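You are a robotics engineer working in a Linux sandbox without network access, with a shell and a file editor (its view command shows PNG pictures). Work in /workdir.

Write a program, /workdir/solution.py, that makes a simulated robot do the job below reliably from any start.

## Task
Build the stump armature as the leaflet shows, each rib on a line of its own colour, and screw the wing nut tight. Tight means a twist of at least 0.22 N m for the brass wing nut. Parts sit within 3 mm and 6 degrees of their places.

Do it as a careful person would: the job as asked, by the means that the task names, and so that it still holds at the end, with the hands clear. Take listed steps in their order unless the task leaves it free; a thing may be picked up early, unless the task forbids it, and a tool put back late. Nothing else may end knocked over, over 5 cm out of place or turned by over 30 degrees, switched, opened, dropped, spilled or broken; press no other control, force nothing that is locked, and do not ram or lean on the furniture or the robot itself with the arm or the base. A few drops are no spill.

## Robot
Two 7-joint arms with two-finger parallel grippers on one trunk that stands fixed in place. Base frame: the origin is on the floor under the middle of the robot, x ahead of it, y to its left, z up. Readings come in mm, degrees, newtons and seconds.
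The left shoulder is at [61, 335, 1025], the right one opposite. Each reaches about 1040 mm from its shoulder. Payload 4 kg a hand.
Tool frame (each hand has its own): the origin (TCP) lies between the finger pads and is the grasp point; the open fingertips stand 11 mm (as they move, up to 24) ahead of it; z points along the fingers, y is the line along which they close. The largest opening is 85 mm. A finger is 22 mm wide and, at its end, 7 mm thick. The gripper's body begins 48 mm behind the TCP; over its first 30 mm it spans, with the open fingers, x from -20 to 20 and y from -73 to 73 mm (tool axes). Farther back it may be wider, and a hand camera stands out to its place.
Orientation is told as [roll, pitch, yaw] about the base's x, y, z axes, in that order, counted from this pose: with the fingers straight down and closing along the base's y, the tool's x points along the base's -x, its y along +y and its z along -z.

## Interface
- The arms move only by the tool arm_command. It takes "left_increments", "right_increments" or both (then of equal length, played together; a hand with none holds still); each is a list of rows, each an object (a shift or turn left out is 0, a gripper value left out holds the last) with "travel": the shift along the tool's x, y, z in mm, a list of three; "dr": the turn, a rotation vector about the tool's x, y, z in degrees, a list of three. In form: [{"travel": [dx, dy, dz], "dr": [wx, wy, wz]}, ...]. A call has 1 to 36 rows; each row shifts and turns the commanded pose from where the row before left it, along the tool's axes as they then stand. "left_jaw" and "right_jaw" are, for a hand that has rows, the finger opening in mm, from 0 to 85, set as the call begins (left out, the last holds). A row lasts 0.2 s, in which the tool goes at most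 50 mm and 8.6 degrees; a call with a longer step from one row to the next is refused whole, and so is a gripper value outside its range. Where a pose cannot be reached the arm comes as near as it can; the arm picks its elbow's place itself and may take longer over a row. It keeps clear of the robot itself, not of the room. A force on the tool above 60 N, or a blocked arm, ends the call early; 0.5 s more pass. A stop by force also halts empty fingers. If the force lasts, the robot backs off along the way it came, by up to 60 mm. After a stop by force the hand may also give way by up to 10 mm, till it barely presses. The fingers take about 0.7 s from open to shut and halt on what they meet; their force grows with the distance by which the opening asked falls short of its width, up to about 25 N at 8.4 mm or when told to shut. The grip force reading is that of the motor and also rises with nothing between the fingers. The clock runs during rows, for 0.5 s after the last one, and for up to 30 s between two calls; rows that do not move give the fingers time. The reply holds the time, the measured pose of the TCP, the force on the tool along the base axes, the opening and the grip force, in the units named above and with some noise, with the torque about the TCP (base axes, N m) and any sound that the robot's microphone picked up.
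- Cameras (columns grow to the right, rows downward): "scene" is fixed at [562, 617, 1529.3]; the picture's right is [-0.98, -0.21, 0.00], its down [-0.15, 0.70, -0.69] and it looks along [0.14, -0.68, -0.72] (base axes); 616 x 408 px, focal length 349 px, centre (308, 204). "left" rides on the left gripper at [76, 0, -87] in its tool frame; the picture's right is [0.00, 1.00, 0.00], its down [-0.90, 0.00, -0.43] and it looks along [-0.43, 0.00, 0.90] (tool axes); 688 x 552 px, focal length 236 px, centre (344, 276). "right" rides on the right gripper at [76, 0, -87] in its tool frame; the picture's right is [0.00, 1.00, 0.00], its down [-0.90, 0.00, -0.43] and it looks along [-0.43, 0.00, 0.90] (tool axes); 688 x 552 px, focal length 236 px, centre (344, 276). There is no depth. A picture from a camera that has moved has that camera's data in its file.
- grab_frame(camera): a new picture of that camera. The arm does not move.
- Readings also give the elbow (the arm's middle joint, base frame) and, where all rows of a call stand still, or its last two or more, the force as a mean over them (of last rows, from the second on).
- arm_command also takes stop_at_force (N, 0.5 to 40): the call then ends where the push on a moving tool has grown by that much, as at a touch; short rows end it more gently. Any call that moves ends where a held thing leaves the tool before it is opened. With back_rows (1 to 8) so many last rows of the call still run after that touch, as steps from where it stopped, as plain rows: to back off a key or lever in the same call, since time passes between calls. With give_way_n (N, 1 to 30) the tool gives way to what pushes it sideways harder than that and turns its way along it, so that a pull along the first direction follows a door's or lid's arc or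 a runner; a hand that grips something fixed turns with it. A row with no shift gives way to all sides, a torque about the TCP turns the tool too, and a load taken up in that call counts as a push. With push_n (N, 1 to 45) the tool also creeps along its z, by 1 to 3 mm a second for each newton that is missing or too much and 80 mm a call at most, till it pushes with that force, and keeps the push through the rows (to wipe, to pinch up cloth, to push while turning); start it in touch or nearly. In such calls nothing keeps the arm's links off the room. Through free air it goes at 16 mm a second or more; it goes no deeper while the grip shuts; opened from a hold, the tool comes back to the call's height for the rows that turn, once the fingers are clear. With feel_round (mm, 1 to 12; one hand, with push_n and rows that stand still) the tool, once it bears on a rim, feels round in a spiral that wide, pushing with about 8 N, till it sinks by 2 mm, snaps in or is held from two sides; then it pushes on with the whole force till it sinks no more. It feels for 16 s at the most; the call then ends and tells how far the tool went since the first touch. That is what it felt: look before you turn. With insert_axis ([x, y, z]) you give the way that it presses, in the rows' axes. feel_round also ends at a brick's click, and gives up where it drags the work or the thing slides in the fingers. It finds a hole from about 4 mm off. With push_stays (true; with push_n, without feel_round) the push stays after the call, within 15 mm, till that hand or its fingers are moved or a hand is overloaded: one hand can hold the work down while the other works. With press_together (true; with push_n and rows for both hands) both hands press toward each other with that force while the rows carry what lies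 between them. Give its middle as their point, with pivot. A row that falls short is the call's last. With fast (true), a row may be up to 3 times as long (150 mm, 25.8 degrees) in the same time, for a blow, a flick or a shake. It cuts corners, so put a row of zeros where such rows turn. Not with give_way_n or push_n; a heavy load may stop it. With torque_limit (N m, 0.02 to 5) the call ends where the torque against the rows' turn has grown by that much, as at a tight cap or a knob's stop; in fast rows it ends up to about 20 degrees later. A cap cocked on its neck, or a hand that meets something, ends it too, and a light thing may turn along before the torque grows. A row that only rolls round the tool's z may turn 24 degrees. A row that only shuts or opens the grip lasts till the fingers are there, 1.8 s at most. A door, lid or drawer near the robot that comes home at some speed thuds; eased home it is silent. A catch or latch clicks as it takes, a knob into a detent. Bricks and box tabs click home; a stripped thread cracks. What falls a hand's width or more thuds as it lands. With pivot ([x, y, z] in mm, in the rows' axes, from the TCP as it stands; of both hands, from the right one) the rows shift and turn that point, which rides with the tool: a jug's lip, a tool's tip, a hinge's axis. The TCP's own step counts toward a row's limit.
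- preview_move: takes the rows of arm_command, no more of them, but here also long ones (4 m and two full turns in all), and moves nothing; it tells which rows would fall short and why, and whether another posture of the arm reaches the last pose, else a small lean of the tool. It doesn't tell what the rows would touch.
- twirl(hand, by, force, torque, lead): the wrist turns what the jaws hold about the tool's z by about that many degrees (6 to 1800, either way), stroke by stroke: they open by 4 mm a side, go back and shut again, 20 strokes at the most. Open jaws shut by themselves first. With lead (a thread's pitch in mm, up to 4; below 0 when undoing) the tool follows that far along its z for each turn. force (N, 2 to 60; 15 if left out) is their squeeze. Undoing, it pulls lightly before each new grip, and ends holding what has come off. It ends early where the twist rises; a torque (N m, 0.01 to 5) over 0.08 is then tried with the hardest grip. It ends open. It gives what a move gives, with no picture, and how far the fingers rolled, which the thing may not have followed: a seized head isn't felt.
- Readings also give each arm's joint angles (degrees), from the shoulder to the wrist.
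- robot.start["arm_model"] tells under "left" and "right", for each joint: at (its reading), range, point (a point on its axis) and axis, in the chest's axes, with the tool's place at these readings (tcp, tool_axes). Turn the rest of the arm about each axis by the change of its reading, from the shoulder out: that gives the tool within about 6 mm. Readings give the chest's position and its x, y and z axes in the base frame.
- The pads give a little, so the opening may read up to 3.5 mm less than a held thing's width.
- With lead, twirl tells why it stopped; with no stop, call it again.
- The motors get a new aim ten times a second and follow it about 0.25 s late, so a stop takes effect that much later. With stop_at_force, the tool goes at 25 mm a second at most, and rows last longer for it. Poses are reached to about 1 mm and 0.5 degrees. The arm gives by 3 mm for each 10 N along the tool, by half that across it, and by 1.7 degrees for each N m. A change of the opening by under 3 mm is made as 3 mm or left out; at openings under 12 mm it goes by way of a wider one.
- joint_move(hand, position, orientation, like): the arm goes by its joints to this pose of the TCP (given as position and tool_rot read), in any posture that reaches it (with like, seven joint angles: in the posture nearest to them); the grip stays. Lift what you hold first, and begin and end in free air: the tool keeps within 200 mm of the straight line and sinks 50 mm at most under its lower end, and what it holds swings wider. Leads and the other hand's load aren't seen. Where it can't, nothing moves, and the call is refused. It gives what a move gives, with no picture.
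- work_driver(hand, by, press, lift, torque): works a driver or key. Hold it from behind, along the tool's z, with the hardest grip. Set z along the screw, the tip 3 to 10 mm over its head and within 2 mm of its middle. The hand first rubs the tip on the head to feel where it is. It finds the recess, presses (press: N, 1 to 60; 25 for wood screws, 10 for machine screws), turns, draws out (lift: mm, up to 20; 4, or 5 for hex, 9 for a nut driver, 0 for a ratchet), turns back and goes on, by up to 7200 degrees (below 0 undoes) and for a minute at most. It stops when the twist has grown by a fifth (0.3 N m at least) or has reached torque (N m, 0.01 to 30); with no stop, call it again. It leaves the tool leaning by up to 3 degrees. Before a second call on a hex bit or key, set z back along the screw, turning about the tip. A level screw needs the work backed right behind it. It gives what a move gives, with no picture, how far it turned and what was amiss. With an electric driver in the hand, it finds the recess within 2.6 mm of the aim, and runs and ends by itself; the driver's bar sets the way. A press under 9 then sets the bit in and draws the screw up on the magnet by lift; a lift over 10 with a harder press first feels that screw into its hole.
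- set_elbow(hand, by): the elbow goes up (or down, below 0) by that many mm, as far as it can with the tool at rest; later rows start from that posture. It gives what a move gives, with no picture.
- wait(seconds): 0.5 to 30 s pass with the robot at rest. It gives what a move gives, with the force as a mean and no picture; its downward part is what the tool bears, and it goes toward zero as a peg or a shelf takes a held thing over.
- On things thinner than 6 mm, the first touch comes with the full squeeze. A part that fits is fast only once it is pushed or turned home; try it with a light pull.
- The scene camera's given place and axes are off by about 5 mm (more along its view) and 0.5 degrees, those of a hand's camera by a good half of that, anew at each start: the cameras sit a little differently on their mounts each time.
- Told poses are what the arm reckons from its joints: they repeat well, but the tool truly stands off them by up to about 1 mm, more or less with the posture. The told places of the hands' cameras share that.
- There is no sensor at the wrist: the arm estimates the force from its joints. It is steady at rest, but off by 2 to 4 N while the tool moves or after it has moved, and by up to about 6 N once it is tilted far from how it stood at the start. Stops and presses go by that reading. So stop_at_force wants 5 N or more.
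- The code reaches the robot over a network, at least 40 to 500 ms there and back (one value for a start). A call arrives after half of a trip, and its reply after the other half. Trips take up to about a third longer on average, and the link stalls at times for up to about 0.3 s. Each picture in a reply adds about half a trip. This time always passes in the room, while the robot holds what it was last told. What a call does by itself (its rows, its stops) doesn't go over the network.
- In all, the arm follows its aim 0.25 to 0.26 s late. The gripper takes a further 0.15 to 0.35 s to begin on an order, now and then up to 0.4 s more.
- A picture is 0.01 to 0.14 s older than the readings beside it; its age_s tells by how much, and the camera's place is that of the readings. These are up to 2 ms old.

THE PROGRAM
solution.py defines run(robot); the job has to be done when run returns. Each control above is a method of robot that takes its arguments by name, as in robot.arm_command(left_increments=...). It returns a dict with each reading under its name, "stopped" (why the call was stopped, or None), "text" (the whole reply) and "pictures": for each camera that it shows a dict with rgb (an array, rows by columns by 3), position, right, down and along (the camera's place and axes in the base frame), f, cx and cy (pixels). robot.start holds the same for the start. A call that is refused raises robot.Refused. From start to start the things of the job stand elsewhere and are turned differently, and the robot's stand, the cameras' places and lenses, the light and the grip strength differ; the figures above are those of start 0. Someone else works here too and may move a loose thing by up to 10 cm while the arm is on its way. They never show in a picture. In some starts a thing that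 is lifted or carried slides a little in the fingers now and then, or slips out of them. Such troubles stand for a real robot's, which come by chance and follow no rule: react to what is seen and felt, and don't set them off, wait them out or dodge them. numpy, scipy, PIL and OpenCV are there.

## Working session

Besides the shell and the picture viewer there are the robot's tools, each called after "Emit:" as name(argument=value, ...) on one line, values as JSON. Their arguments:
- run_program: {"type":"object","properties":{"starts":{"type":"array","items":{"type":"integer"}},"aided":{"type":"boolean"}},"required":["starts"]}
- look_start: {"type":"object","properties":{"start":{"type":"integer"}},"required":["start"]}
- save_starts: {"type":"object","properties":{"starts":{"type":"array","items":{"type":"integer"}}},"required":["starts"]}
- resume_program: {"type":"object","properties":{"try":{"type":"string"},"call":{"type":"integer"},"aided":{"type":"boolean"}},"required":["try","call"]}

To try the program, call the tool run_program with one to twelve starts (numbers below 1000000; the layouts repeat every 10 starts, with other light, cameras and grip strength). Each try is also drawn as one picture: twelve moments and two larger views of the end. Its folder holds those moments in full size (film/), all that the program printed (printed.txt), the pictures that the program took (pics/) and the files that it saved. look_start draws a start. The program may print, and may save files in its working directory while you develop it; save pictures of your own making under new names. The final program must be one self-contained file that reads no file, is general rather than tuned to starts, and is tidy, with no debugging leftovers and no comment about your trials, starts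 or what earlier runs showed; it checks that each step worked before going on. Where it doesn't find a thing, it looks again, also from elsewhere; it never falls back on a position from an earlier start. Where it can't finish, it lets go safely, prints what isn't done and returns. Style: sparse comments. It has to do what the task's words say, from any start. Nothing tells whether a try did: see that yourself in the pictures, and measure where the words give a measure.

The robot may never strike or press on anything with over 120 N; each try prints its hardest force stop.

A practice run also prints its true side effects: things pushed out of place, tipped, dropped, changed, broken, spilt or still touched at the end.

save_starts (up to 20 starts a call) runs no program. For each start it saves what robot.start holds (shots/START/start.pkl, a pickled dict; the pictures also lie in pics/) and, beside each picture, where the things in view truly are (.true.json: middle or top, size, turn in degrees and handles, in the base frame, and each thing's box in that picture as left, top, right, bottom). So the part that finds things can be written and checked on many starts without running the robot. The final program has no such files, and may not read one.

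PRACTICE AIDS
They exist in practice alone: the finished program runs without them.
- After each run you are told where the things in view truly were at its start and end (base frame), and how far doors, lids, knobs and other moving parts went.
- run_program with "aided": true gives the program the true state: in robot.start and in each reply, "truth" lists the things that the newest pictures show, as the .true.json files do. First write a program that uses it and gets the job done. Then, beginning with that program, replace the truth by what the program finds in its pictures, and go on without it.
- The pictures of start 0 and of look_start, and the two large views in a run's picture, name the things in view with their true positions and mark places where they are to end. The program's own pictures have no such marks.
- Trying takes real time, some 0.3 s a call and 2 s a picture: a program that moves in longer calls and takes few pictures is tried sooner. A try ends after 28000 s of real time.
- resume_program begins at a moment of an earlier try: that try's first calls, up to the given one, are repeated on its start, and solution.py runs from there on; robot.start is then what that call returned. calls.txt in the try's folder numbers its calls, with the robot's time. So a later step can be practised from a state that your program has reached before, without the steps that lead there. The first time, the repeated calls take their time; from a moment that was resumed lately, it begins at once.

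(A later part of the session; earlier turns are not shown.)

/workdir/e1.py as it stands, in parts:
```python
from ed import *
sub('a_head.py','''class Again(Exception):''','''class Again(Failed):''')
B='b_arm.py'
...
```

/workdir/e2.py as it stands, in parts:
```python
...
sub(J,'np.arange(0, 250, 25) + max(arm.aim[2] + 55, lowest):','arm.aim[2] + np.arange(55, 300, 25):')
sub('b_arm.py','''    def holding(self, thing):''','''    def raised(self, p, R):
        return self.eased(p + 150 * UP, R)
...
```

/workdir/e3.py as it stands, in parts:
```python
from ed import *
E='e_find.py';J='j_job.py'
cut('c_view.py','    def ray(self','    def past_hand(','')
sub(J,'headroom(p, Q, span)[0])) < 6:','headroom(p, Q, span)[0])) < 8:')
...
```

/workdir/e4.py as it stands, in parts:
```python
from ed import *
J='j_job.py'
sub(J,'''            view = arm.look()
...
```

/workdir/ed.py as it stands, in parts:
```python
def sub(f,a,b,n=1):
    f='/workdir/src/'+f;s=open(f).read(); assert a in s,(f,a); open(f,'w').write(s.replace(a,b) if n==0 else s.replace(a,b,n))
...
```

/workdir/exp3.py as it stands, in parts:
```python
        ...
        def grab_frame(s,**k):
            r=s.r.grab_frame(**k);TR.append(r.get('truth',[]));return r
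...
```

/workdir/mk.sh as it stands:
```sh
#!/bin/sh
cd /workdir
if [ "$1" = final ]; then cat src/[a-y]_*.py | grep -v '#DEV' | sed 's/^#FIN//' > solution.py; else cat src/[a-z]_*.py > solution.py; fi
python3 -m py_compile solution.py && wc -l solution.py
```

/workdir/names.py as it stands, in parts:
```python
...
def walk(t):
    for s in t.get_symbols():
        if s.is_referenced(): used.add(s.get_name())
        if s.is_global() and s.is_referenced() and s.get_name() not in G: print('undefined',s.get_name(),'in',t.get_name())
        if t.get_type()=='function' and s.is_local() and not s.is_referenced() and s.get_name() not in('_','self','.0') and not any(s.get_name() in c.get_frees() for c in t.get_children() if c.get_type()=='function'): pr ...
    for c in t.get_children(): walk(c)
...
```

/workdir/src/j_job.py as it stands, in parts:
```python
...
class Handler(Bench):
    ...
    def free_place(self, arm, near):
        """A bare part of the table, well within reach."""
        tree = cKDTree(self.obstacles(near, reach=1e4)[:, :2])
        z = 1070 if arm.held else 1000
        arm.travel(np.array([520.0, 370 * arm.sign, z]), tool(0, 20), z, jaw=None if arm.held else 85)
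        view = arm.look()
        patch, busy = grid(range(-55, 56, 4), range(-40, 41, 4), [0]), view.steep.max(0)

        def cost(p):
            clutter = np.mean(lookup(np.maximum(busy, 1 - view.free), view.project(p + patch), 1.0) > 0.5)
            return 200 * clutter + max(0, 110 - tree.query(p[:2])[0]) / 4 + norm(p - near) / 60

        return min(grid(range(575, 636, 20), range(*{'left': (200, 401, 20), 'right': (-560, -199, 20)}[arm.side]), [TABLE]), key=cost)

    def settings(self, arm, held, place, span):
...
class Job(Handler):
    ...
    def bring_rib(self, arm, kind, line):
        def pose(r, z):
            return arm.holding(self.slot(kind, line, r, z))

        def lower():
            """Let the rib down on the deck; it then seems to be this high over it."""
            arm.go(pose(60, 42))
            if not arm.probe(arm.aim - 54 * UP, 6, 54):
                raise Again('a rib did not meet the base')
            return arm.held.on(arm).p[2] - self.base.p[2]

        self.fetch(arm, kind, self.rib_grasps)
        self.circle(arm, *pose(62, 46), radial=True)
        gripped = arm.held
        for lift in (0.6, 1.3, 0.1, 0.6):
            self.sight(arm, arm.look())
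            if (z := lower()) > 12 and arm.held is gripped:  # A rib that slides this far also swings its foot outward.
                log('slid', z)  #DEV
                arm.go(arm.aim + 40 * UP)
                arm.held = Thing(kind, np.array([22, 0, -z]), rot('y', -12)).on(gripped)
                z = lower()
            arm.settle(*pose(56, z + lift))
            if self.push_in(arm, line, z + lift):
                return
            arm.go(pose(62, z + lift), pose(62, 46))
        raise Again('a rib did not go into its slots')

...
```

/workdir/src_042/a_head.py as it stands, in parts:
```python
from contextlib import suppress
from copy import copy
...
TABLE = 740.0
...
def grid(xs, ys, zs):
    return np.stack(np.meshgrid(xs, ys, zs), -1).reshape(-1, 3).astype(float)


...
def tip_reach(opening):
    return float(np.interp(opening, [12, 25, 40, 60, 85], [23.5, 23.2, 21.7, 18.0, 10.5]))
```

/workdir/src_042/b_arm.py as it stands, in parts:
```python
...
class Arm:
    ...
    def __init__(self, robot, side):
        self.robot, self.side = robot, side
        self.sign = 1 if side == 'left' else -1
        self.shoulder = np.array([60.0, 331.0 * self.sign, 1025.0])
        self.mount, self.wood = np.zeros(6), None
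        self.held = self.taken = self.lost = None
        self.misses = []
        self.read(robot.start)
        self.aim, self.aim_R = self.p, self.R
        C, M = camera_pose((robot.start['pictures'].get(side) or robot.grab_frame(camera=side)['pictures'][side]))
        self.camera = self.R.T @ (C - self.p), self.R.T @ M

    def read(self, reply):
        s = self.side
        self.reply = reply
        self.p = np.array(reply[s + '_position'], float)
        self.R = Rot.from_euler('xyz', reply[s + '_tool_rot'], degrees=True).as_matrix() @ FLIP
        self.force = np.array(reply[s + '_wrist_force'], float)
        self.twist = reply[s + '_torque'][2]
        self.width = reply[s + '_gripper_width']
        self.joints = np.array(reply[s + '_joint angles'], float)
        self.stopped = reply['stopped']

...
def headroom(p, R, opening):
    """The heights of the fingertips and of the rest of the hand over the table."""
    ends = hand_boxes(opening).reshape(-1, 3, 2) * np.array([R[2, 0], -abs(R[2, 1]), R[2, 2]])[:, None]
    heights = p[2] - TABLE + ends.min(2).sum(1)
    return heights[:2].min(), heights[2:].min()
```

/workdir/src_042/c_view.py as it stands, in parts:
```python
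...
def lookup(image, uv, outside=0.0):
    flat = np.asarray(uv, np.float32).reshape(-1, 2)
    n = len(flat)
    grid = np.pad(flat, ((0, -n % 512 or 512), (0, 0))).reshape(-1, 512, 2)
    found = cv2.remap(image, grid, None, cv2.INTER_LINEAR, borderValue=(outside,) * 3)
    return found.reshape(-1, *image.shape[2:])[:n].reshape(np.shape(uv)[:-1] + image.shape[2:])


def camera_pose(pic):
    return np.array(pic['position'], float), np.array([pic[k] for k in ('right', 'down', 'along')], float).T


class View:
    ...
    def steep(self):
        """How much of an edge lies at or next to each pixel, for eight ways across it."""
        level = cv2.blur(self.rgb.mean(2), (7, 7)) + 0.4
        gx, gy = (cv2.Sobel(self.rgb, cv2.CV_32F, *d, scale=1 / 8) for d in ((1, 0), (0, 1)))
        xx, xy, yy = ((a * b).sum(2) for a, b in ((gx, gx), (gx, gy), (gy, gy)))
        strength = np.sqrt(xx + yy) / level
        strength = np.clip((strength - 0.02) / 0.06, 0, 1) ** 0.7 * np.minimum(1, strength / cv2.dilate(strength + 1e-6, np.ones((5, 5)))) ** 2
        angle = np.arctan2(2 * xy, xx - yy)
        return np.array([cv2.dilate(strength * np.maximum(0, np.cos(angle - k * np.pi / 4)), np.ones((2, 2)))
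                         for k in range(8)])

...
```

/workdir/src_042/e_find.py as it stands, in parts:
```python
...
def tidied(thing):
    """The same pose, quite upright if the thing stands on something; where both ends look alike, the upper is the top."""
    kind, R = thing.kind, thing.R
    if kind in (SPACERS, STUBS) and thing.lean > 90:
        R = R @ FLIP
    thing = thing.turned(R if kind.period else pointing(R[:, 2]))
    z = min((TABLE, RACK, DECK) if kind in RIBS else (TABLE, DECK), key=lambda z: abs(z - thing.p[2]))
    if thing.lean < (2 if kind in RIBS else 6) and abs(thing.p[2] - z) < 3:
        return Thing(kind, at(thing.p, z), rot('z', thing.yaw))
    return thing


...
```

```bash
cd /workdir && python - <<'EOF'
from ed import sub
sub('a_head.py','from contextlib import suppress','''"""Builds the stump armature: spacers and discs, red ribs, blue ribs, cap, wing nut and stubs.

Parts are found by fitting their outlines to the pictures of the hand cameras. Units are mm, degrees and newtons.
"""
from contextlib import suppress''')
sub('a_head.py','''[23.5, 23.2, 21.7, 18.0, 10.5]))
''','''[23.5, 23.2, 21.7, 18.0, 10.5]))

''')
sub('b_arm.py',"camera_pose((robot.start['pictures'].get(side) or robot.grab_frame(camera=side)['pictures'][side]))","camera_pose(robot.start['pictures'].get(side) or robot.grab_frame(camera=side)['pictures'][side])")
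sub('b_arm.py','''    return heights[:2].min(), heights[2:].min()
''','''    return heights[:2].min(), heights[2:].min()

''')
sub('c_view.py','''        strength = np.clip((strength - 0.02) / 0.06, 0, 1) ** 0.7 * np.minimum(1, strength / cv2.dilate(strength + 1e-6, np.ones((5, 5)))) ** 2
''','''        crest = np.minimum(1, strength / cv2.dilate(strength + 1e-6, np.ones((5, 5))))
        strength = np.clip((strength - 0.02) / 0.06, 0, 1) ** 0.7 * crest ** 2
''')
sub('c_view.py','''    grid = np.pad(flat, ((0, -n % 512 or 512), (0, 0))).reshape(-1, 512, 2)
    found = cv2.remap(image, grid,''','''    rows = np.pad(flat, ((0, -n % 512 or 512), (0, 0))).reshape(-1, 512, 2)
    found = cv2.remap(image, rows,''')
sub('e_find.py','"""The same pose, quite upright if the thing stands on something; where both ends look alike, the upper is the top."""','"""The same pose, quite upright if the thing stands on something; of two like ends, the upper is the top."""')
sub('j_job.py','''        return min(grid(range(575, 636, 20), range(*{'left': (200, 401, 20), 'right': (-560, -199, 20)}[arm.side]), [TABLE]), key=cost)
''','''        ys = range(200, 401, 20) if arm is self.left else range(-560, -199, 20)
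        return min(grid(range(575, 636, 20), ys, [TABLE]), key=cost)
''')
sub('j_job.py','''            if (z := lower()) > 12 and arm.held is gripped:  # A rib that slides this far also swings its foot outward.''','''            if (z := lower()) > 12 and arm.held is gripped:  # A rib that has slid down the pads hangs aslant.''')
EOF
./mk.sh final; awk 'length>120{print FILENAME": "FNR": "$0}' solution.py
python - <<'EOF'
import ast,re,builtins
s=open('/workdir/solution.py').read()
t=ast.parse(s)
# unused definitions / undefined names
defs=[n.name for n in ast.walk(t) if isinstance(n,(ast.FunctionDef,ast.ClassDef))]
tops=[x.id for n in t.body if isinstance(n,ast.Assign) for tg in n.targets for x in ast.walk(tg) if isinstance(x,ast.Name)]
imps=[(a.asname or a.name) for n in t.body if isinstance(n,(ast.Import,ast.ImportFrom)) for a in n.names]
for d in set(defs+tops+imps):
    if len(re.findall(r'\b'+d+r'\b',s))<2 and d not in('run','__init__'): print('unused',d)
stored={n.id for n in ast.walk(t) if isinstance(n,ast.Name) and not isinstance(n.ctx,ast.Load)}|{a.arg for a in ast.walk(t) if isinstance(a,ast.arg)}|set(defs)|set(imps)|set(dir(builtins))|{n.name for n in ast.walk(t) if isinstance(n,ast.ExceptHandler)}
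print('undefined',{n.id for n in ast.walk(t) if isinstance(n,ast.Name)}-stored)
# unused locals
for f in ast.walk(t):
    if isinstance(f,ast.FunctionDef):
        st={n.id for n in ast.walk(f) if isinstance(n,ast.Name) and isinstance(n.ctx,ast.Store)}|{a.arg for a in f.args.args}
        ld={n.id for n in ast.walk(f) if isinstance(n,ast.Name) and isinstance(n.ctx,ast.Load)}
        u=st-ld-{'_','self'}
        if u: print(f.name,u)
attrs_s={n.attr for n in ast.walk(t) if isinstance(n,ast.Attribute) and isinstance(n.ctx,ast.Store)}
attrs_l={n.attr for n in ast.walk(t) if isinstance(n,ast.Attribute) and isinstance(n.ctx,ast.Load)}
print('attrs never read',attrs_s-attrs_l)
print([ (i+1) for i,l in enumerate(s.split('\n\n\n\n')) ][1:])
EOF
grep -n -B3 '^# ---' solution.py | head -50
```

```text
1756 solution.py
unused RED_RIB
undefined set()
attrs never read {'reply', 'force'}
[2]
94-    return float(np.interp(opening, [12, 25, 40, 60, 85], [23.5, 23.2, 21.7, 18.0, 10.5]))
95-
96-
97:# ---------------------------------------------------------------- arms
--
328-    return heights[:2].min(), heights[2:].min()
329-
330-
331:# ---------------------------------------------------------------- pictures
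--
426-        return float(lookup(self.tints[kind.tint], self.project(p + kind.marks @ R.T)).mean())
427-
428-
429:# ---------------------------------------------------------------- shapes and their fit to pictures
--
654-FLAT = np.array([15, 15, 0, 0, 0, 15.0])
655-
656-
657:# ---------------------------------------------------------------- finding things
--
901-
902-
903-
904:# ---------------------------------------------------------------- what is where
--
1115-        return arm.strain(p, R) + tight + 100 * (min(gap, tips) < 1) + 60 * missed
1116-
1117-
1118:# ---------------------------------------------------------------- taking and carrying
--
1418-        self.set_down(arm, goal)
1419-
1420-
1421:# ---------------------------------------------------------------- the steps
```

```bash
cd /workdir && python - <<'EOF'
from ed import sub
sub('b_arm.py',"        self.reply = reply\n","        self.reply = reply  #DEV\n")
sub('b_arm.py',"_wrist_force'], float)\n","_wrist_force'], float)  #DEV\n")
s=open('src/e_find.py').read().rstrip('\n')+'\n\n'
open('src/e_find.py','w').write(s)
EOF
./mk.sh final; grep -n -B4 'what is where' solution.py; cat exp7.py; python rs.py 042_start90 16 exp7.py
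```

```text
1753 solution.py
897-PAINTED = grid((20, 40), (-6, 6), (28, 124))
898-BOARD = np.array([r * way(a) for r in range(48, 109, 6) for a in range(0, 360, 3)])
899-
900-
901:# ---------------------------------------------------------------- what is where

_skip0=skip
def skip(job,n): return n>RESUME['n'] or _skip0(job,n)
1842 solution.py
try 042_start90 call ['271', '529.1', 's', 'arm_command'] t 529.1
```

Emit:
resume_program(try="042_start90", call=271)

```text
start 90: the program ran to its end; ended at 600 s after 28 calls; force stops 0; side effects: none; picture: runs/043_start90/film.png
truly, at the start (base frame, mm): armature base middle [673.0, -114.0, 834.0], turned -81.0 degrees; large slotted disc middle [610.0, 103.0, 752.0], turned -88.0 degrees; spacer tube middle [706.0, 210.0, 750.0], turned -76.0 degrees; small slotted disc middle [607.0, 262.0, 752.0], turned -55.0 degrees; spacer tube middle [719.0, 265.0, 750.0], turned -106.0 degrees; small slotted disc middle [780.0, 89.0, 752.0], turned -32.0 degrees; spacer tube middle [667.0, 358.0, 750.0], turned -82.0 degrees; red root rib middle [754.0, -302.0, 811.0], turned -1.0 degrees; blue branch rib middle [749.0, -440.0, 811.0], turned -1.0 degrees; red root rib middle [753.0, -348.0, 811.0], turned -1.0 degrees; blue branch rib middle [749.0, -486.0, 811.0], turned -1.0 degrees; red root rib middle [753.0, -394.0, 811.0], turned -1.0 degrees; blue branch rib middle [748.0, -532.0, 811.0], turned -1.0 degrees; branch stub middle [601.0, -273.0, 762.0], turned -105.0 degrees; branch stub middle [608.0, -363.0, 762.0], turned -89.0 degrees; branch stub middle [608.0, -412.0, 762.0], turned -96.0 degrees
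truly, at the end (base frame, mm): armature base middle [673.0, -114.0, 834.0], turned -81.0 degrees; large slotted disc middle [673.0, -114.0, 796.0], turned -140.0 degrees; small slotted disc middle [673.0, -113.0, 884.0], turned -140.0 degrees; small slotted disc middle [673.0, -114.0, 840.0], turned -80.0 degrees; red root rib middle [613.0, -91.0, 829.0], turned 160.0 degrees; blue branch rib middle [663.0, -54.0, 829.0], turned 100.0 degrees; red root rib middle [722.0, -73.0, 829.0], turned 40.0 degrees; blue branch rib middle [626.0, -152.0, 829.0], turned -140.0 degrees; red root rib middle [684.0, -176.0, 829.0], turned -80.0 degrees; blue branch rib middle [730.0, -135.0, 829.0], turned -20.0 degrees; branch stub middle [601.0, -273.0, 762.0], turned -105.0 degrees; branch stub middle [608.0, -363.0, 762.0], turned -89.0 degrees; branch stub middle [608.0, -412.0, 762.0], turned -96.0 degrees; crown ring middle [673.0, -114.0, 903.0], turned -121.0 degrees; brass wing nut middle [673.0, -114.0, 936.0], turned -151.0 degrees; vent pin middle [651.0, 545.0, 779.0], turned -90.0 degrees
```

```bash
cd /workdir && cut -c1-200 runs/043_start90/log.txt | tail -22
```

```text
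548    r jump [545.2, -369.7, 1050.0] err [-0.2, -0.8, -0.2] [-0.1, -0.2, 0.1] F [-0.2, -1.8, -0.2] T 0.0 w 70.1 [-6, 25, -1, 74, 0, 81, 78]   
550    r play [545.2, -369.7, 975.0] err [0.0, 0.5, -0.3] [0.0, 0.1, -0.0] F [-0.4, -1.0, 0.0] T 0.02 w 54.7 [-5, 28, 0, 84, 0, 69, 78]   
556    r play [545.2, -369.7, 825.0] err [0.4, -0.2, -0.2] [-0.1, 0.1, -0.0] F [0.8, -0.9, -0.1] T 0.13 w 54.7 [-5, 39, -1, 96, 1, 46, 78] {'stop_at_force': 12}  
556 spot wing nut [544.6, -371.2, 740.0] 162.81 0.41 0.77
557    r play [544.6, -371.2, 795.0] err [0.7, -0.4, 0.2] [-0.1, 0.1, 0.3] F [-0.3, -1.6, -0.1] T 0.0 w 54.7 [-5, 42, -1, 97, 1, 42, 78]   
559    r play [544.6, -371.2, 765.0] err [-0.3, 0.1, 0.0] [-0.0, 0.1, 0.1] F [1.0, -2.0, 0.4] T 0.0 w 54.7 [-5, 45, -1, 98, 1, 38, 77] {'stop_at_force': 8}  
561    r play [544.6, -371.2, 765.0] err [-0.3, -0.0, 0.4] [-0.0, 0.1, -0.3] F [1.3, -0.3, 0.2] T -0.02 w 39.6 [-5, 45, -1, 98, 1, 38, 77]   
564    r play [671.4, -273.1, 974.4] err [-0.3, -0.2, 1.0] [0.1, -0.3, -0.2] F [1.3, -1.3, -1.1] T 0.07 w 39.6 [0, 46, -13, 51, 10, 84, 109]   
564 held wing nut [-0.4, -0.8, 2.1] [-0.3, 2.2, -0.1] 0.81 [136, 94, 67, 55]
564 sight [672.2, -114.2, 764.4] [0.8, -1.2, 0.3] -0.07 0.84
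566    r play [672.6, -113.5, 972.3] err [0.5, -0.5, -0.5] [-0.3, -0.1, -0.2] F [1.2, -3.2, -0.5] T -0.01 w 39.6 [17, 53, -12, 38, 12, 89, 95]   
566 held wing nut [-0.1, -0.0, 0.1] [0.0, 0.4, 0.1] 0.89 [143, 137, 62, 59]
567    r play [672.6, -113.5, 957.3] err [-0.0, 0.4, 0.0] [0.2, 0.0, -0.1] F [0.3, -2.1, -0.8] T 0.1 w 39.6 [17, 53, -12, 41, 12, 87, 95]   
569    r play [672.6, -113.3, 939.3] err [0.1, -0.3, 12.2] [0.1, 0.1, -0.1] F [1.0, -1.4, 0.0] T 0.17 w 39.6 [17, 53, -12, 42, 12, 86, 95] {'stop_at_force': 5} stopped in row 7 (right hand): the force
586    r play [672.7, -113.6, 951.5] err [0.5, -0.7, -0.9] [0.1, 0.3, -0.6] F [-0.2, -1.3, 5.7] T 0.04 w 39.6 [16, 53, -12, 41, 12, 86, 94] {'push_n': 6, 'feel_round': 4, 'insert_axis': [0.04187565372
586 nut down [0.4, -0.7, 163.0]
590    r play [673.2, -114.3, 950.6] err [-0.7, 1.2, -1.2] [-0.3, 0.6, 0.6] F [2.7, 2.1, 3.6] T 0.06 w 39.6 [27, 54, 20, 41, -14, 88, -74]   
591    r play [673.2, -114.3, 960.6] err [-0.6, 1.2, -11.2] [-0.2, 0.6, 0.6] F [2.9, 2.0, 0.0] T 0.02 w 39.6 [27, 54, 20, 41, -14, 88, -74] {'stop_at_force': 6} stopped in row 5 (right hand): the forc
592    r play [672.6, -113.1, 949.4] err [-0.1, -1.6, 0.0] [-0.1, -0.0, -0.5] F [0.9, -0.9, 0.4] T 0.08 w 56.4 [26, 53, 20, 41, -14, 88, -75]   
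594    r play [672.6, -113.1, 1060.0] err [-0.8, -1.8, 0.8] [0.2, -0.2, -0.3] F [1.3, -0.4, 0.0] T 0.02 w 56.4 [26, 47, 20, 34, -13, 94, -76]   
595    r play [586.0, -247.3, 1060.3] err [0.0, -0.3, -0.8] [0.2, -0.1, -0.0] F [0.0, -1.1, -0.5] T 0.09 w 56.4 [22, 26, 21, 71, -9, 78, -63]   
600    r jump [500.0, -380.0, 1060.0] err [0.6, -0.1, 0.0] [-0.1, -0.0, 0.1] F [0.6, -1.0, 0.4] T 0.18 w 56.4 [-7, 12, 0, 92, -2, 67, 8]   
```

```bash
cd /workdir && ./mk.sh final && grep -n -E 'log\(|show\(|trace|keep\(|dump|resume|skip\(|DEV|FIN|pickle|open\(' solution.py; tail -45 solution.py; cp solution.py final_a.py
```

```text
1753 solution.py
358:        r, g, b = np.log(cv2.GaussianBlur(self.rgb, (0, 0), 0.6) + 0.06).transpose(2, 0, 1)

    def attempt(self, step, *args):
        for _ in range(10):
            try:
                if 'blocked' in (self.busy.stopped or ''):
                    self.busy.raise_elbow()
                    self.park(self.busy)
                if self.busy.held:
                    self.put_back(self.busy)
                return step(*args)
            except Again as trouble:
                print(f'Trying again: {trouble}.')
        raise Failed('a step kept going wrong')

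    def build(self):
        self.park(self.left)
        self.park(self.right)
        for arm, step, *args in self.steps():
            if arm is not self.busy:
                self.park(self.busy)
                self.busy = arm
                if step != self.learn_base:
                    self.overlook(arm)
            self.attempt(step, *args)
        self.park(self.busy)

    def give_up(self, trouble):
        """Tell what is left to do, put back what the hand holds and get clear."""
        arm, kinds = self.busy, [*self.KINDS['left'], *self.KINDS['right']]
        left = [f'{self.due(kind)} x {kind.name}' for kind in kinds if self.due(kind)]
        print(f'Stopped: {trouble}. Not built in: {", ".join(left) or "nothing"}.')
        with suppress(Failed, self.robot.Refused):
            if arm.held:
                self.put_back(arm)
        with suppress(Failed, self.robot.Refused):
            arm.grip(min(85, arm.width + 20))
            self.park(arm)


def run(robot):
    job = Job(robot)
    try:
        job.build()
    except (Failed, robot.Refused) as trouble:
        job.give_up(trouble)
```

Emit:
run_program(starts=[100,101,102,103,104,105,106,107,108,109])

```text
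start 100: the program ran to its end; ended at 1083 s after 430 calls; force stops 0; side effects: none; picture: runs/044_start100/film.png
truly, at the start (base frame, mm): armature base middle [673.0, -114.0, 834.0], turned -81.0 degrees; large slotted disc middle [610.0, 103.0, 752.0], turned -88.0 degrees; spacer tube middle [706.0, 210.0, 750.0], turned -76.0 degrees; small slotted disc middle [607.0, 262.0, 752.0], turned -55.0 degrees; spacer tube middle [719.0, 265.0, 750.0], turned -106.0 degrees; small slotted disc middle [780.0, 89.0, 752.0], turned -32.0 degrees; spacer tube middle [667.0, 358.0, 750.0], turned -82.0 degrees; red root rib middle [754.0, -302.0, 811.0], turned -1.0 degrees; blue branch rib middle [749.0, -440.0, 811.0], turned -1.0 degrees; red root rib middle [753.0, -348.0, 811.0], turned -1.0 degrees; blue branch rib middle [749.0, -486.0, 811.0], turned -1.0 degrees; red root rib middle [753.0, -394.0, 811.0], turned -1.0 degrees; blue branch rib middle [748.0, -532.0, 811.0], turned -1.0 degrees; branch stub middle [601.0, -273.0, 762.0], turned -105.0 degrees; branch stub middle [608.0, -363.0, 762.0], turned -89.0 degrees; branch stub middle [608.0, -412.0, 762.0], turned -96.0 degrees
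truly, at the end (base frame, mm): armature base middle [629.0, -106.0, 834.0], turned -83.0 degrees; large slotted disc middle [629.0, -106.0, 796.0], turned -145.0 degrees; small slotted disc middle [629.0, -106.0, 884.0], turned -146.0 degrees; small slotted disc middle [629.0, -106.0, 840.0], turned -85.0 degrees; red root rib middle [572.0, -79.0, 829.0], turned 156.0 degrees; blue branch rib middle [624.0, -46.0, 829.0], turned 97.0 degrees; red root rib middle [681.0, -69.0, 829.0], turned 36.0 degrees; blue branch rib middle [580.0, -140.0, 829.0], turned -144.0 degrees; red root rib middle [635.0, -169.0, 829.0], turned -84.0 degrees; blue branch rib middle [683.0, -131.0, 829.0], turned -25.0 degrees; branch stub middle [619.0, -9.0, 843.0], turned 9.0 degrees; branch stub middle [550.0, -162.0, 843.0], turned 164.0 degrees; branch stub middle [717.0, -147.0, 843.0], turned -49.0 degrees; crown ring middle [629.0, -106.0, 903.0], turned -165.0 degrees; brass wing nut middle [629.0, -106.0, 929.0], turned -40.0 degrees; rib rack middle [750.0, -418.0, 751.0], turned -91.0 degrees
Trying again: the base was not seen clearly.

start 101: the program ran to its end; ended at 1145 s after 476 calls; force stops 0; side effects: none; picture: runs/044_start101/film.png
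truly, at the start (base frame, mm): armature base middle [655.0, -108.0, 834.0], turned -84.0 degrees; large slotted disc middle [626.0, 97.0, 752.0], turned -92.0 degrees; spacer tube middle [674.0, 215.0, 750.0], turned -106.0 degrees; small slotted disc middle [578.0, 253.0, 752.0], turned -71.0 degrees; spacer tube middle [730.0, 220.0, 750.0], turned -98.0 degrees; small slotted disc middle [770.0, 108.0, 752.0], turned -69.0 degrees; spacer tube middle [618.0, 358.0, 750.0], turned -96.0 degrees; red root rib middle [769.0, -291.0, 811.0], turned -4.0 degrees; blue branch rib middle [756.0, -428.0, 811.0], turned -4.0 degrees; red root rib middle [765.0, -337.0, 811.0], turned -4.0 degrees; blue branch rib middle [752.0, -474.0, 811.0], turned -4.0 degrees; red root rib middle [762.0, -383.0, 811.0], turned -4.0 degrees; blue branch rib middle [749.0, -520.0, 811.0], turned -4.0 degrees; branch stub middle [582.0, -257.0, 762.0], turned -97.0 degrees; branch stub middle [632.0, -302.0, 762.0], turned -120.0 degrees; branch stub middle [662.0, -402.0, 762.0], turned -64.0 degrees
truly, at the end (base frame, mm): armature base middle [655.0, -108.0, 834.0], turned -84.0 degrees; large slotted disc middle [654.0, -108.0, 796.0], turned -142.0 degrees; small slotted disc middle [654.0, -108.0, 884.0], turned 156.0 degrees; small slotted disc middle [654.0, -108.0, 840.0], turned -143.0 degrees; red root rib middle [596.0, -84.0, 829.0], turned 158.0 degrees; blue branch rib middle [647.0, -48.0, 829.0], turned 98.0 degrees; red root rib middle [705.0, -69.0, 829.0], turned 37.0 degrees; blue branch rib middle [606.0, -145.0, 829.0], turned -142.0 degrees; red root rib middle [663.0, -170.0, 829.0], turned -82.0 degrees; blue branch rib middle [710.0, -131.0, 829.0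], turned -22.0 degrees; branch stub middle [642.0, -12.0, 843.0], turned 1.0 degrees; branch stub middle [577.0, -167.0, 843.0], turned 129.0 degrees; branch stub middle [744.0, -145.0, 843.0], turned -27.0 degrees; crown ring middle [654.0, -108.0, 903.0], turned -123.0 degrees; brass wing nut middle [655.0, -108.0, 929.0], turned -67.0 degrees; rib rack middle [757.0, -405.0, 751.0], turned -94.0 degrees
Trying again: the spacer is not where it was.

start 102: the program ran to its end; ended at 1205 s after 547 calls; force stops 0; side effects: none; picture: runs/044_start102/film.png
truly, at the start (base frame, mm): armature base middle [683.0, -105.0, 834.0], turned -93.0 degrees; large slotted disc middle [606.0, 95.0, 752.0], turned -86.0 degrees; spacer tube middle [836.0, 81.0, 750.0], turned -96.0 degrees; small slotted disc middle [637.0, 278.0, 752.0], turned -60.0 degrees; spacer tube middle [728.0, 255.0, 750.0], turned -90.0 degrees; small slotted disc middle [731.0, 96.0, 752.0], turned -90.0 degrees; spacer tube middle [746.0, 346.0, 750.0], turned -79.0 degrees; red root rib middle [741.0, -272.0, 811.0], turned -1.0 degrees; blue branch rib middle [735.0, -410.0, 811.0], turned -1.0 degrees; red root rib middle [740.0, -318.0, 811.0], turned -1.0 degrees; blue branch rib middle [734.0, -456.0, 811.0], turned -1.0 degrees; red root rib middle [739.0, -364.0, 811.0], turned -1.0 degrees; blue branch rib middle [732.0, -502.0, 811.0], turned -1.0 degrees; branch stub middle [634.0, -250.0, 762.0], turned -84.0 degrees; branch stub middle [560.0, -315.0, 762.0], turned -69.0 degrees; branch stub middle [563.0, -430.0, 762.0], turned -107.0 degrees
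truly, at the end (base frame, mm): armature base middle [681.0, -104.0, 834.0], turned -93.0 degrees; large slotted disc middle [681.0, -104.0, 796.0], turned -151.0 degrees; small slotted disc middle [681.0, -104.0, 884.0], turned -153.0 degrees; small slotted disc middle [681.0, -104.0, 840.0], turned -152.0 degrees; red root rib middle [627.0, -70.0, 829.0], turned 149.0 degrees; blue branch rib middle [682.0, -43.0, 829.0], turned 89.0 degrees; red root rib middle [737.0, -74.0, 829.0], turned 29.0 degrees; blue branch rib middle [628.0, -132.0, 829.0], turned -152.0 degrees; red root rib middle [679.0, -167.0, 829.0], turned -91.0 degrees; blue branch rib middle [732.0, -135.0, 829.0], turned -31.0 degrees; branch stub middle [683.0, -6.0, 843.0], turned 2.0 degrees; branch stub middle [595.0, -150.0, 843.0], turned 178.0 degrees; branch stub middle [763.0, -154.0, 843.0], turned 5.0 degrees; crown ring middle [681.0, -103.0, 903.0], turned -116.0 degrees; brass wing nut middle [681.0, -104.0, 929.0], turned -35.0 degrees; rib rack middle [735.0, -386.0, 751.0], turned -92.0 degrees
Trying again: the spacer was not gripped.
Trying again: the spacer slipped out.

start 103: the program ran to its end; ended at 975 s after 430 calls; force stops 0; side effects: none; picture: runs/044_start103/film.png
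truly, at the start (base frame, mm): armature base middle [636.0, -103.0, 834.0], turned -98.0 degrees; large slotted disc middle [641.0, 105.0, 752.0], turned -90.0 degrees; spacer tube middle [728.0, 204.0, 750.0], turned -85.0 degrees; small slotted disc middle [625.0, 279.0, 752.0], turned -59.0 degrees; spacer tube middle [724.0, 247.0, 750.0], turned -88.0 degrees; small slotted disc middle [786.0, 104.0, 752.0], turned -52.0 degrees; spacer tube middle [770.0, 346.0, 750.0], turned -70.0 degrees; red root rib middle [744.0, -325.0, 811.0], turned 1.0 degrees; blue branch rib middle [744.0, -463.0, 811.0], turned 1.0 degrees; red root rib middle [745.0, -371.0, 811.0], turned 1.0 degrees; blue branch rib middle [744.0, -509.0, 811.0], turned 1.0 degrees; red root rib middle [746.0, -417.0, 811.0], turned 1.0 degrees; blue branch rib middle [745.0, -555.0, 811.0], turned 1.0 degrees; branch stub middle [632.0, -268.0, 762.0], turned -101.0 degrees; branch stub middle [582.0, -334.0, 762.0], turned -71.0 degrees; branch stub middle [647.0, -394.0, 762.0], turned -124.0 degrees
truly, at the end (base frame, mm): armature base middle [636.0, -103.0, 834.0], turned -98.0 degrees; large slotted disc middle [635.0, -103.0, 796.0], turned -98.0 degrees; small slotted disc middle [635.0, -103.0, 884.0], turned -100.0 degrees; small slotted disc middle [635.0, -103.0, 840.0], turned -38.0 degrees; red root rib middle [586.0, -64.0, 829.0], turned 142.0 degrees; blue branch rib middle [644.0, -44.0, 829.0], turned 82.0 degrees; red root rib middle [694.0, -80.0, 829.0], turned 22.0 degrees; blue branch rib middle [579.0, -125.0, 829.0], turned -158.0 degrees; red root rib middle [626.0, -166.0, 829.0], turned -97.0 degrees; blue branch rib middle [682.0, -141.0, 829.0], turned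 -38.0 degrees; branch stub middle [649.0, -7.0, 843.0], turned 5.0 degrees; branch stub middle [545.0, -139.0, 843.0], turned 127.0 degrees; branch stub middle [711.0, -164.0, 843.0], turned -109.0 degrees; crown ring middle [636.0, -104.0, 903.0], turned 70.0 degrees; brass wing nut middle [636.0, -103.0, 929.0], turned -103.0 degrees; vent pin middle [651.0, 545.0, 779.0], turned -90.0 degrees
Trying again: the spacer was not gripped.

start 104: the program ran to its end; ended at 1029 s after 421 calls; force stops 0; side effects: none; picture: runs/044_start104/film.png
truly, at the start (base frame, mm): armature base middle [693.0, -113.0, 834.0], turned -86.0 degrees; large slotted disc middle [575.0, 90.0, 752.0], turned -76.0 degrees; spacer tube middle [745.0, 188.0, 750.0], turned -119.0 degrees; small slotted disc middle [634.0, 242.0, 752.0], turned -47.0 degrees; spacer tube middle [777.0, 265.0, 750.0], turned -82.0 degrees; small slotted disc middle [767.0, 86.0, 752.0], turned -73.0 degrees; spacer tube middle [657.0, 341.0, 750.0], turned -92.0 degrees; red root rib middle [769.0, -278.0, 811.0], turned -7.0 degrees; blue branch rib middle [750.0, -415.0, 811.0], turned -7.0 degrees; red root rib middle [764.0, -324.0, 811.0], turned -7.0 degrees; blue branch rib middle [744.0, -460.0, 811.0], turned -7.0 degrees; red root rib middle [758.0, -369.0, 811.0], turned -7.0 degrees; blue branch rib middle [739.0, -506.0, 811.0], turned -7.0 degrees; branch stub middle [572.0, -281.0, 762.0], turned -123.0 degrees; branch stub middle [520.0, -260.0, 762.0], turned -101.0 degrees; branch stub middle [654.0, -394.0, 762.0], turned -109.0 degrees
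truly, at the end (base frame, mm): armature base middle [693.0, -113.0, 834.0], turned -86.0 degrees; large slotted disc middle [693.0, -113.0, 796.0], turned -87.0 degrees; small slotted disc middle [693.0, -113.0, 884.0], turned -88.0 degrees; small slotted disc middle [693.0, -113.0, 840.0], turned -148.0 degrees; red root rib middle [636.0, -85.0, 829.0], turned 155.0 degrees; blue branch rib middle [689.0, -53.0, 829.0], turned 95.0 degrees; red root rib middle [746.0, -79.0, 829.0], turned 34.0 degrees; blue branch rib middle [642.0, -146.0, 829.0], turned -146.0 degrees; red root rib middle [696.0, -176.0, 829.0], turned -86.0 degrees; blue branch rib middle [747.0, -141.0, 829.0], turned -26.0 degrees; branch stub middle [686.0, -16.0, 843.0], turned -6.0 degrees; branch stub middle [612.0, -166.0, 843.0], turned 159.0 degrees; branch stub middle [780.0, -157.0, 843.0], turned 8.0 degrees; crown ring middle [693.0, -113.0, 903.0], turned 177.0 degrees; brass wing nut middle [693.0, -113.0, 929.0], turned -55.0 degrees; rib rack middle [752.0, -392.0, 751.0], turned -97.0 degrees

start 105: the program ran to its end; ended at 1025 s after 433 calls; force stops 0; side effects: none; picture: runs/044_start105/film.png
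truly, at the start (base frame, mm): armature base middle [647.0, -116.0, 834.0], turned -90.0 degrees; large slotted disc middle [577.0, 93.0, 752.0], turned -77.0 degrees; spacer tube middle [842.0, 120.0, 750.0], turned -103.0 degrees; small slotted disc middle [625.0, 244.0, 752.0], turned -65.0 degrees; spacer tube middle [732.0, 201.0, 750.0], turned -104.0 degrees; small slotted disc middle [750.0, 72.0, 752.0], turned -59.0 degrees; spacer tube middle [736.0, 317.0, 750.0], turned -84.0 degrees; red root rib middle [734.0, -302.0, 811.0], turned -1.0 degrees; blue branch rib middle [728.0, -440.0, 811.0], turned -1.0 degrees; red root rib middle [733.0, -348.0, 811.0], turned -1.0 degrees; blue branch rib middle [727.0, -486.0, 811.0], turned -1.0 degrees; red root rib middle [732.0, -394.0, 811.0], turned -1.0 degrees; blue branch rib middle [726.0, -532.0, 811.0], turned -1.0 degrees; branch stub middle [556.0, -296.0, 762.0], turned -76.0 degrees; branch stub middle [635.0, -316.0, 762.0], turned -79.0 degrees; branch stub middle [535.0, -385.0, 762.0], turned -125.0 degrees
truly, at the end (base frame, mm): armature base middle [647.0, -116.0, 834.0], turned -90.0 degrees; large slotted disc middle [646.0, -116.0, 796.0], turned -151.0 degrees; small slotted disc middle [646.0, -116.0, 884.0], turned -152.0 degrees; small slotted disc middle [646.0, -116.0, 840.0], turned -91.0 degrees; red root rib middle [592.0, -84.0, 829.0], turned 150.0 degrees; blue branch rib middle [647.0, -56.0, 829.0], turned 91.0 degrees; red root rib middle [701.0, -85.0, 829.0], turned 30.0 degrees; blue branch rib middle [594.0, -146.0, 829.0], turned -150.0 degrees; red root rib middle [646.0, -180.0, 829.0], turned -90.0 degrees; blue branch rib middle [698.0, -147.0, 829.0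], turned -31.0 degrees; branch stub middle [562.0, -164.0, 843.0], turned 172.0 degrees; branch stub middle [646.0, -19.0, 843.0], turned 49.0 degrees; branch stub middle [729.0, -166.0, 843.0], turned -74.0 degrees; crown ring middle [646.0, -116.0, 903.0], turned -130.0 degrees; brass wing nut middle [647.0, -116.0, 929.0], turned -33.0 degrees; wooden bridge middle [571.0, 565.0, 750.0], turned -90.0 degrees

start 106: the program ran to its end; ended at 1001 s after 435 calls; force stops 0; side effects: none; picture: runs/044_start106/film.png
truly, at the start (base frame, mm): armature base middle [636.0, -107.0, 834.0], turned -81.0 degrees; large slotted disc middle [628.0, 97.0, 752.0], turned -94.0 degrees; spacer tube middle [708.0, 201.0, 750.0], turned -122.0 degrees; small slotted disc middle [580.0, 244.0, 752.0], turned -70.0 degrees; spacer tube middle [758.0, 195.0, 750.0], turned -77.0 degrees; small slotted disc middle [768.0, 100.0, 752.0], turned -48.0 degrees; spacer tube middle [707.0, 355.0, 750.0], turned -123.0 degrees; red root rib middle [780.0, -313.0, 811.0], turned -11.0 degrees; blue branch rib middle [751.0, -448.0, 811.0], turned -11.0 degrees; red root rib middle [771.0, -358.0, 811.0], turned -11.0 degrees; blue branch rib middle [743.0, -493.0, 811.0], turned -11.0 degrees; red root rib middle [763.0, -403.0, 811.0], turned -11.0 degrees; blue branch rib middle [734.0, -538.0, 811.0], turned -11.0 degrees; branch stub middle [566.0, -259.0, 762.0], turned -82.0 degrees; branch stub middle [542.0, -319.0, 762.0], turned -79.0 degrees; branch stub middle [606.0, -322.0, 762.0], turned -53.0 degrees
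truly, at the end (base frame, mm): armature base middle [636.0, -107.0, 834.0], turned -81.0 degrees; large slotted disc middle [636.0, -107.0, 796.0], turned -140.0 degrees; small slotted disc middle [636.0, -107.0, 884.0], turned -142.0 degrees; small slotted disc middle [636.0, -107.0, 840.0], turned -80.0 degrees; red root rib middle [577.0, -85.0, 829.0], turned 160.0 degrees; blue branch rib middle [626.0, -48.0, 829.0], turned 100.0 degrees; red root rib middle [685.0, -67.0, 829.0], turned 40.0 degrees; blue branch rib middle [590.0, -145.0, 829.0], turned -140.0 degrees; red root rib middle [646.0, -170.0, 829.0], turned -81.0 degrees; blue branch rib middle [693.0, -128.0, 829.0], turned -19.0 degrees; branch stub middle [619.0, -12.0, 843.0], turned 41.0 degrees; branch stub middle [728.0, -140.0, 843.0], turned -24.0 degrees; branch stub middle [562.0, -169.0, 843.0], turned -132.0 degrees; crown ring middle [636.0, -107.0, 903.0], turned -159.0 degrees; brass wing nut middle [636.0, -107.0, 929.0], turned -57.0 degrees; vent pin middle [651.0, 545.0, 779.0], turned -90.0 degrees
Trying again: the wing nut was not gripped.

start 107: the program ran to its end; ended at 1048 s after 440 calls; force stops 0; side effects: none; picture: runs/044_start107/film.png
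truly, at the start (base frame, mm): armature base middle [661.0, -98.0, 834.0], turned -90.0 degrees; large slotted disc middle [618.0, 97.0, 752.0], turned -92.0 degrees; spacer tube middle [717.0, 202.0, 750.0], turned -108.0 degrees; small slotted disc middle [628.0, 275.0, 752.0], turned -71.0 degrees; spacer tube middle [723.0, 263.0, 750.0], turned -87.0 degrees; small slotted disc middle [804.0, 101.0, 752.0], turned -63.0 degrees; spacer tube middle [745.0, 336.0, 750.0], turned -103.0 degrees; red root rib middle [748.0, -303.0, 811.0], turned -4.0 degrees; blue branch rib middle [735.0, -440.0, 811.0], turned -4.0 degrees; red root rib middle [744.0, -349.0, 811.0], turned -4.0 degrees; blue branch rib middle [732.0, -486.0, 811.0], turned -4.0 degrees; red root rib middle [741.0, -395.0, 811.0], turned -4.0 degrees; blue branch rib middle [728.0, -532.0, 811.0], turned -4.0 degrees; branch stub middle [520.0, -269.0, 762.0], turned -118.0 degrees; branch stub middle [692.0, -238.0, 762.0], turned -92.0 degrees; branch stub middle [565.0, -383.0, 762.0], turned -91.0 degrees
truly, at the end (base frame, mm): armature base middle [660.0, -98.0, 834.0], turned -90.0 degrees; large slotted disc middle [660.0, -98.0, 796.0], turned -151.0 degrees; small slotted disc middle [660.0, -98.0, 884.0], turned -152.0 degrees; small slotted disc middle [660.0, -98.0, 840.0], turned -91.0 degrees; red root rib middle [715.0, -67.0, 829.0], turned 30.0 degrees; blue branch rib middle [661.0, -37.0, 829.0], turned 91.0 degrees; red root rib middle [605.0, -65.0, 829.0], turned 150.0 degrees; blue branch rib middle [607.0, -127.0, 829.0], turned -150.0 degrees; red root rib middle [659.0, -161.0, 829.0], turned -90.0 degrees; blue branch rib middle [712.0, -129.0, 829.0], turned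 -30.0 degrees; branch stub middle [575.0, -145.0, 843.0], turned 133.0 degrees; branch stub middle [660.0, 0.0, 843.0], turned -74.0 degrees; branch stub middle [744.0, -147.0, 843.0], turned -33.0 degrees; crown ring middle [660.0, -97.0, 903.0], turned -170.0 degrees; brass wing nut middle [660.0, -98.0, 929.0], turned -58.0 degrees; vent pin middle [651.0, 545.0, 779.0], turned -90.0 degrees

start 108: the program ran to its end; ended at 1104 s after 457 calls; force stops 0; side effects: none; picture: runs/044_start108/film.png
truly, at the start (base frame, mm): armature base middle [692.0, -126.0, 834.0], turned -89.0 degrees; large slotted disc middle [581.0, 66.0, 752.0], turned -103.0 degrees; spacer tube middle [675.0, 250.0, 750.0], turned -96.0 degrees; small slotted disc middle [582.0, 232.0, 752.0], turned -68.0 degrees; spacer tube middle [738.0, 185.0, 750.0], turned -67.0 degrees; small slotted disc middle [759.0, 91.0, 752.0], turned -33.0 degrees; spacer tube middle [676.0, 354.0, 750.0], turned -124.0 degrees; red root rib middle [734.0, -304.0, 811.0], turned 3.0 degrees; blue branch rib middle [738.0, -442.0, 811.0], turned 3.0 degrees; red root rib middle [737.0, -350.0, 811.0], turned 3.0 degrees; blue branch rib middle [740.0, -488.0, 811.0], turned 3.0 degrees; red root rib middle [739.0, -396.0, 811.0], turned 3.0 degrees; blue branch rib middle [743.0, -534.0, 811.0], turned 3.0 degrees; branch stub middle [622.0, -285.0, 762.0], turned -67.0 degrees; branch stub middle [632.0, -352.0, 762.0], turned -70.0 degrees; branch stub middle [546.0, -289.0, 762.0], turned -78.0 degrees
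truly, at the end (base frame, mm): armature base middle [692.0, -126.0, 834.0], turned -90.0 degrees; large slotted disc middle [691.0, -126.0, 796.0], turned -150.0 degrees; small slotted disc middle [691.0, -126.0, 884.0], turned -151.0 degrees; small slotted disc middle [691.0, -126.0, 840.0], turned -91.0 degrees; red root rib middle [636.0, -94.0, 829.0], turned 150.0 degrees; blue branch rib middle [691.0, -66.0, 829.0], turned 91.0 degrees; red root rib middle [746.0, -95.0, 829.0], turned 30.0 degrees; blue branch rib middle [639.0, -156.0, 829.0], turned -149.0 degrees; red root rib middle [691.0, -189.0, 829.0], turned -90.0 degrees; blue branch rib middle [743.0, -157.0, 829.0], turned -32.0 degrees; branch stub middle [691.0, -29.0, 843.0], turned 32.0 degrees; branch stub middle [774.0, -177.0, 843.0], turned 28.0 degrees; branch stub middle [608.0, -175.0, 843.0], turned -171.0 degrees; crown ring middle [691.0, -126.0, 903.0], turned -121.0 degrees; brass wing nut middle [692.0, -126.0, 929.0], turned -44.0 degrees; rib rack middle [737.0, -419.0, 751.0], turned -87.0 degrees

start 109: the program ran to its end; ended at 1122 s after 427 calls; force stops 0; side effects: none; picture: runs/044_start109/film.png
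truly, at the start (base frame, mm): armature base middle [646.0, -99.0, 834.0], turned -85.0 degrees; large slotted disc middle [623.0, 102.0, 752.0], turned -93.0 degrees; spacer tube middle [731.0, 199.0, 750.0], turned -71.0 degrees; small slotted disc middle [601.0, 272.0, 752.0], turned -108.0 degrees; spacer tube middle [745.0, 247.0, 750.0], turned -76.0 degrees; small slotted disc middle [771.0, 106.0, 752.0], turned -65.0 degrees; spacer tube middle [750.0, 294.0, 750.0], turned -93.0 degrees; red root rib middle [760.0, -298.0, 811.0], turned 1.0 degrees; blue branch rib middle [759.0, -436.0, 811.0], turned 1.0 degrees; red root rib middle [761.0, -344.0, 811.0], turned 1.0 degrees; blue branch rib middle [759.0, -482.0, 811.0], turned 1.0 degrees; red root rib middle [761.0, -390.0, 811.0], turned 1.0 degrees; blue branch rib middle [760.0, -528.0, 811.0], turned 1.0 degrees; branch stub middle [540.0, -263.0, 762.0], turned -86.0 degrees; branch stub middle [639.0, -318.0, 762.0], turned -90.0 degrees; branch stub middle [631.0, -427.0, 762.0], turned -89.0 degrees
truly, at the end (base frame, mm): armature base middle [646.0, -99.0, 834.0], turned -85.0 degrees; large slotted disc middle [647.0, -99.0, 796.0], turned -145.0 degrees; small slotted disc middle [647.0, -99.0, 884.0], turned 153.0 degrees; small slotted disc middle [647.0, -99.0, 840.0], turned -86.0 degrees; red root rib middle [590.0, -72.0, 829.0], turned 155.0 degrees; blue branch rib middle [642.0, -39.0, 829.0], turned 95.0 degrees; red root rib middle [699.0, -64.0, 829.0], turned 35.0 degrees; blue branch rib middle [597.0, -133.0, 829.0], turned -144.0 degrees; red root rib middle [651.0, -162.0, 829.0], turned -86.0 degrees; blue branch rib middle [701.0, -125.0, 829.0], turned -24.0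 degrees; branch stub middle [640.0, -3.0, 843.0], turned 63.0 degrees; branch stub middle [567.0, -155.0, 843.0], turned 149.0 degrees; branch stub middle [735.0, -140.0, 843.0], turned -42.0 degrees; crown ring middle [646.0, -99.0, 903.0], turned -157.0 degrees; brass wing nut middle [646.0, -99.0, 929.0], turned -44.0 degrees; vent pin middle [651.0, 545.0, 779.0], turned -90.0 degrees
```

```bash
cd /workdir && ls runs/044_start102 runs/044_start102/film; ls runs/044_start102/pics | wc -l; head -5 runs/044_start102/calls.txt; cat runs/044_start10{2,3,6}/printed.txt
```

```text
runs/044_start102:
calls.txt
film
film.png
pics
printed.txt
solution.py

runs/044_start102/film:
00_0s.png
01_43s.png
02_77s.png
03_149s.png
04_217s.png
05_270s.png
06_396s.png
07_490s.png
08_676s.png
09_934s.png
10_1039s.png
11_1205s.png
218
1 7.5 s joint_move
2 8.7 s arm_command
3 17.2 s joint_move
4 18.4 s arm_command
5 18.6 s grab_frame
Trying again: the spacer was not gripped.
Trying again: the spacer slipped out.
Trying again: the spacer was not gripped.
Trying again: the wing nut was not gripped.
```

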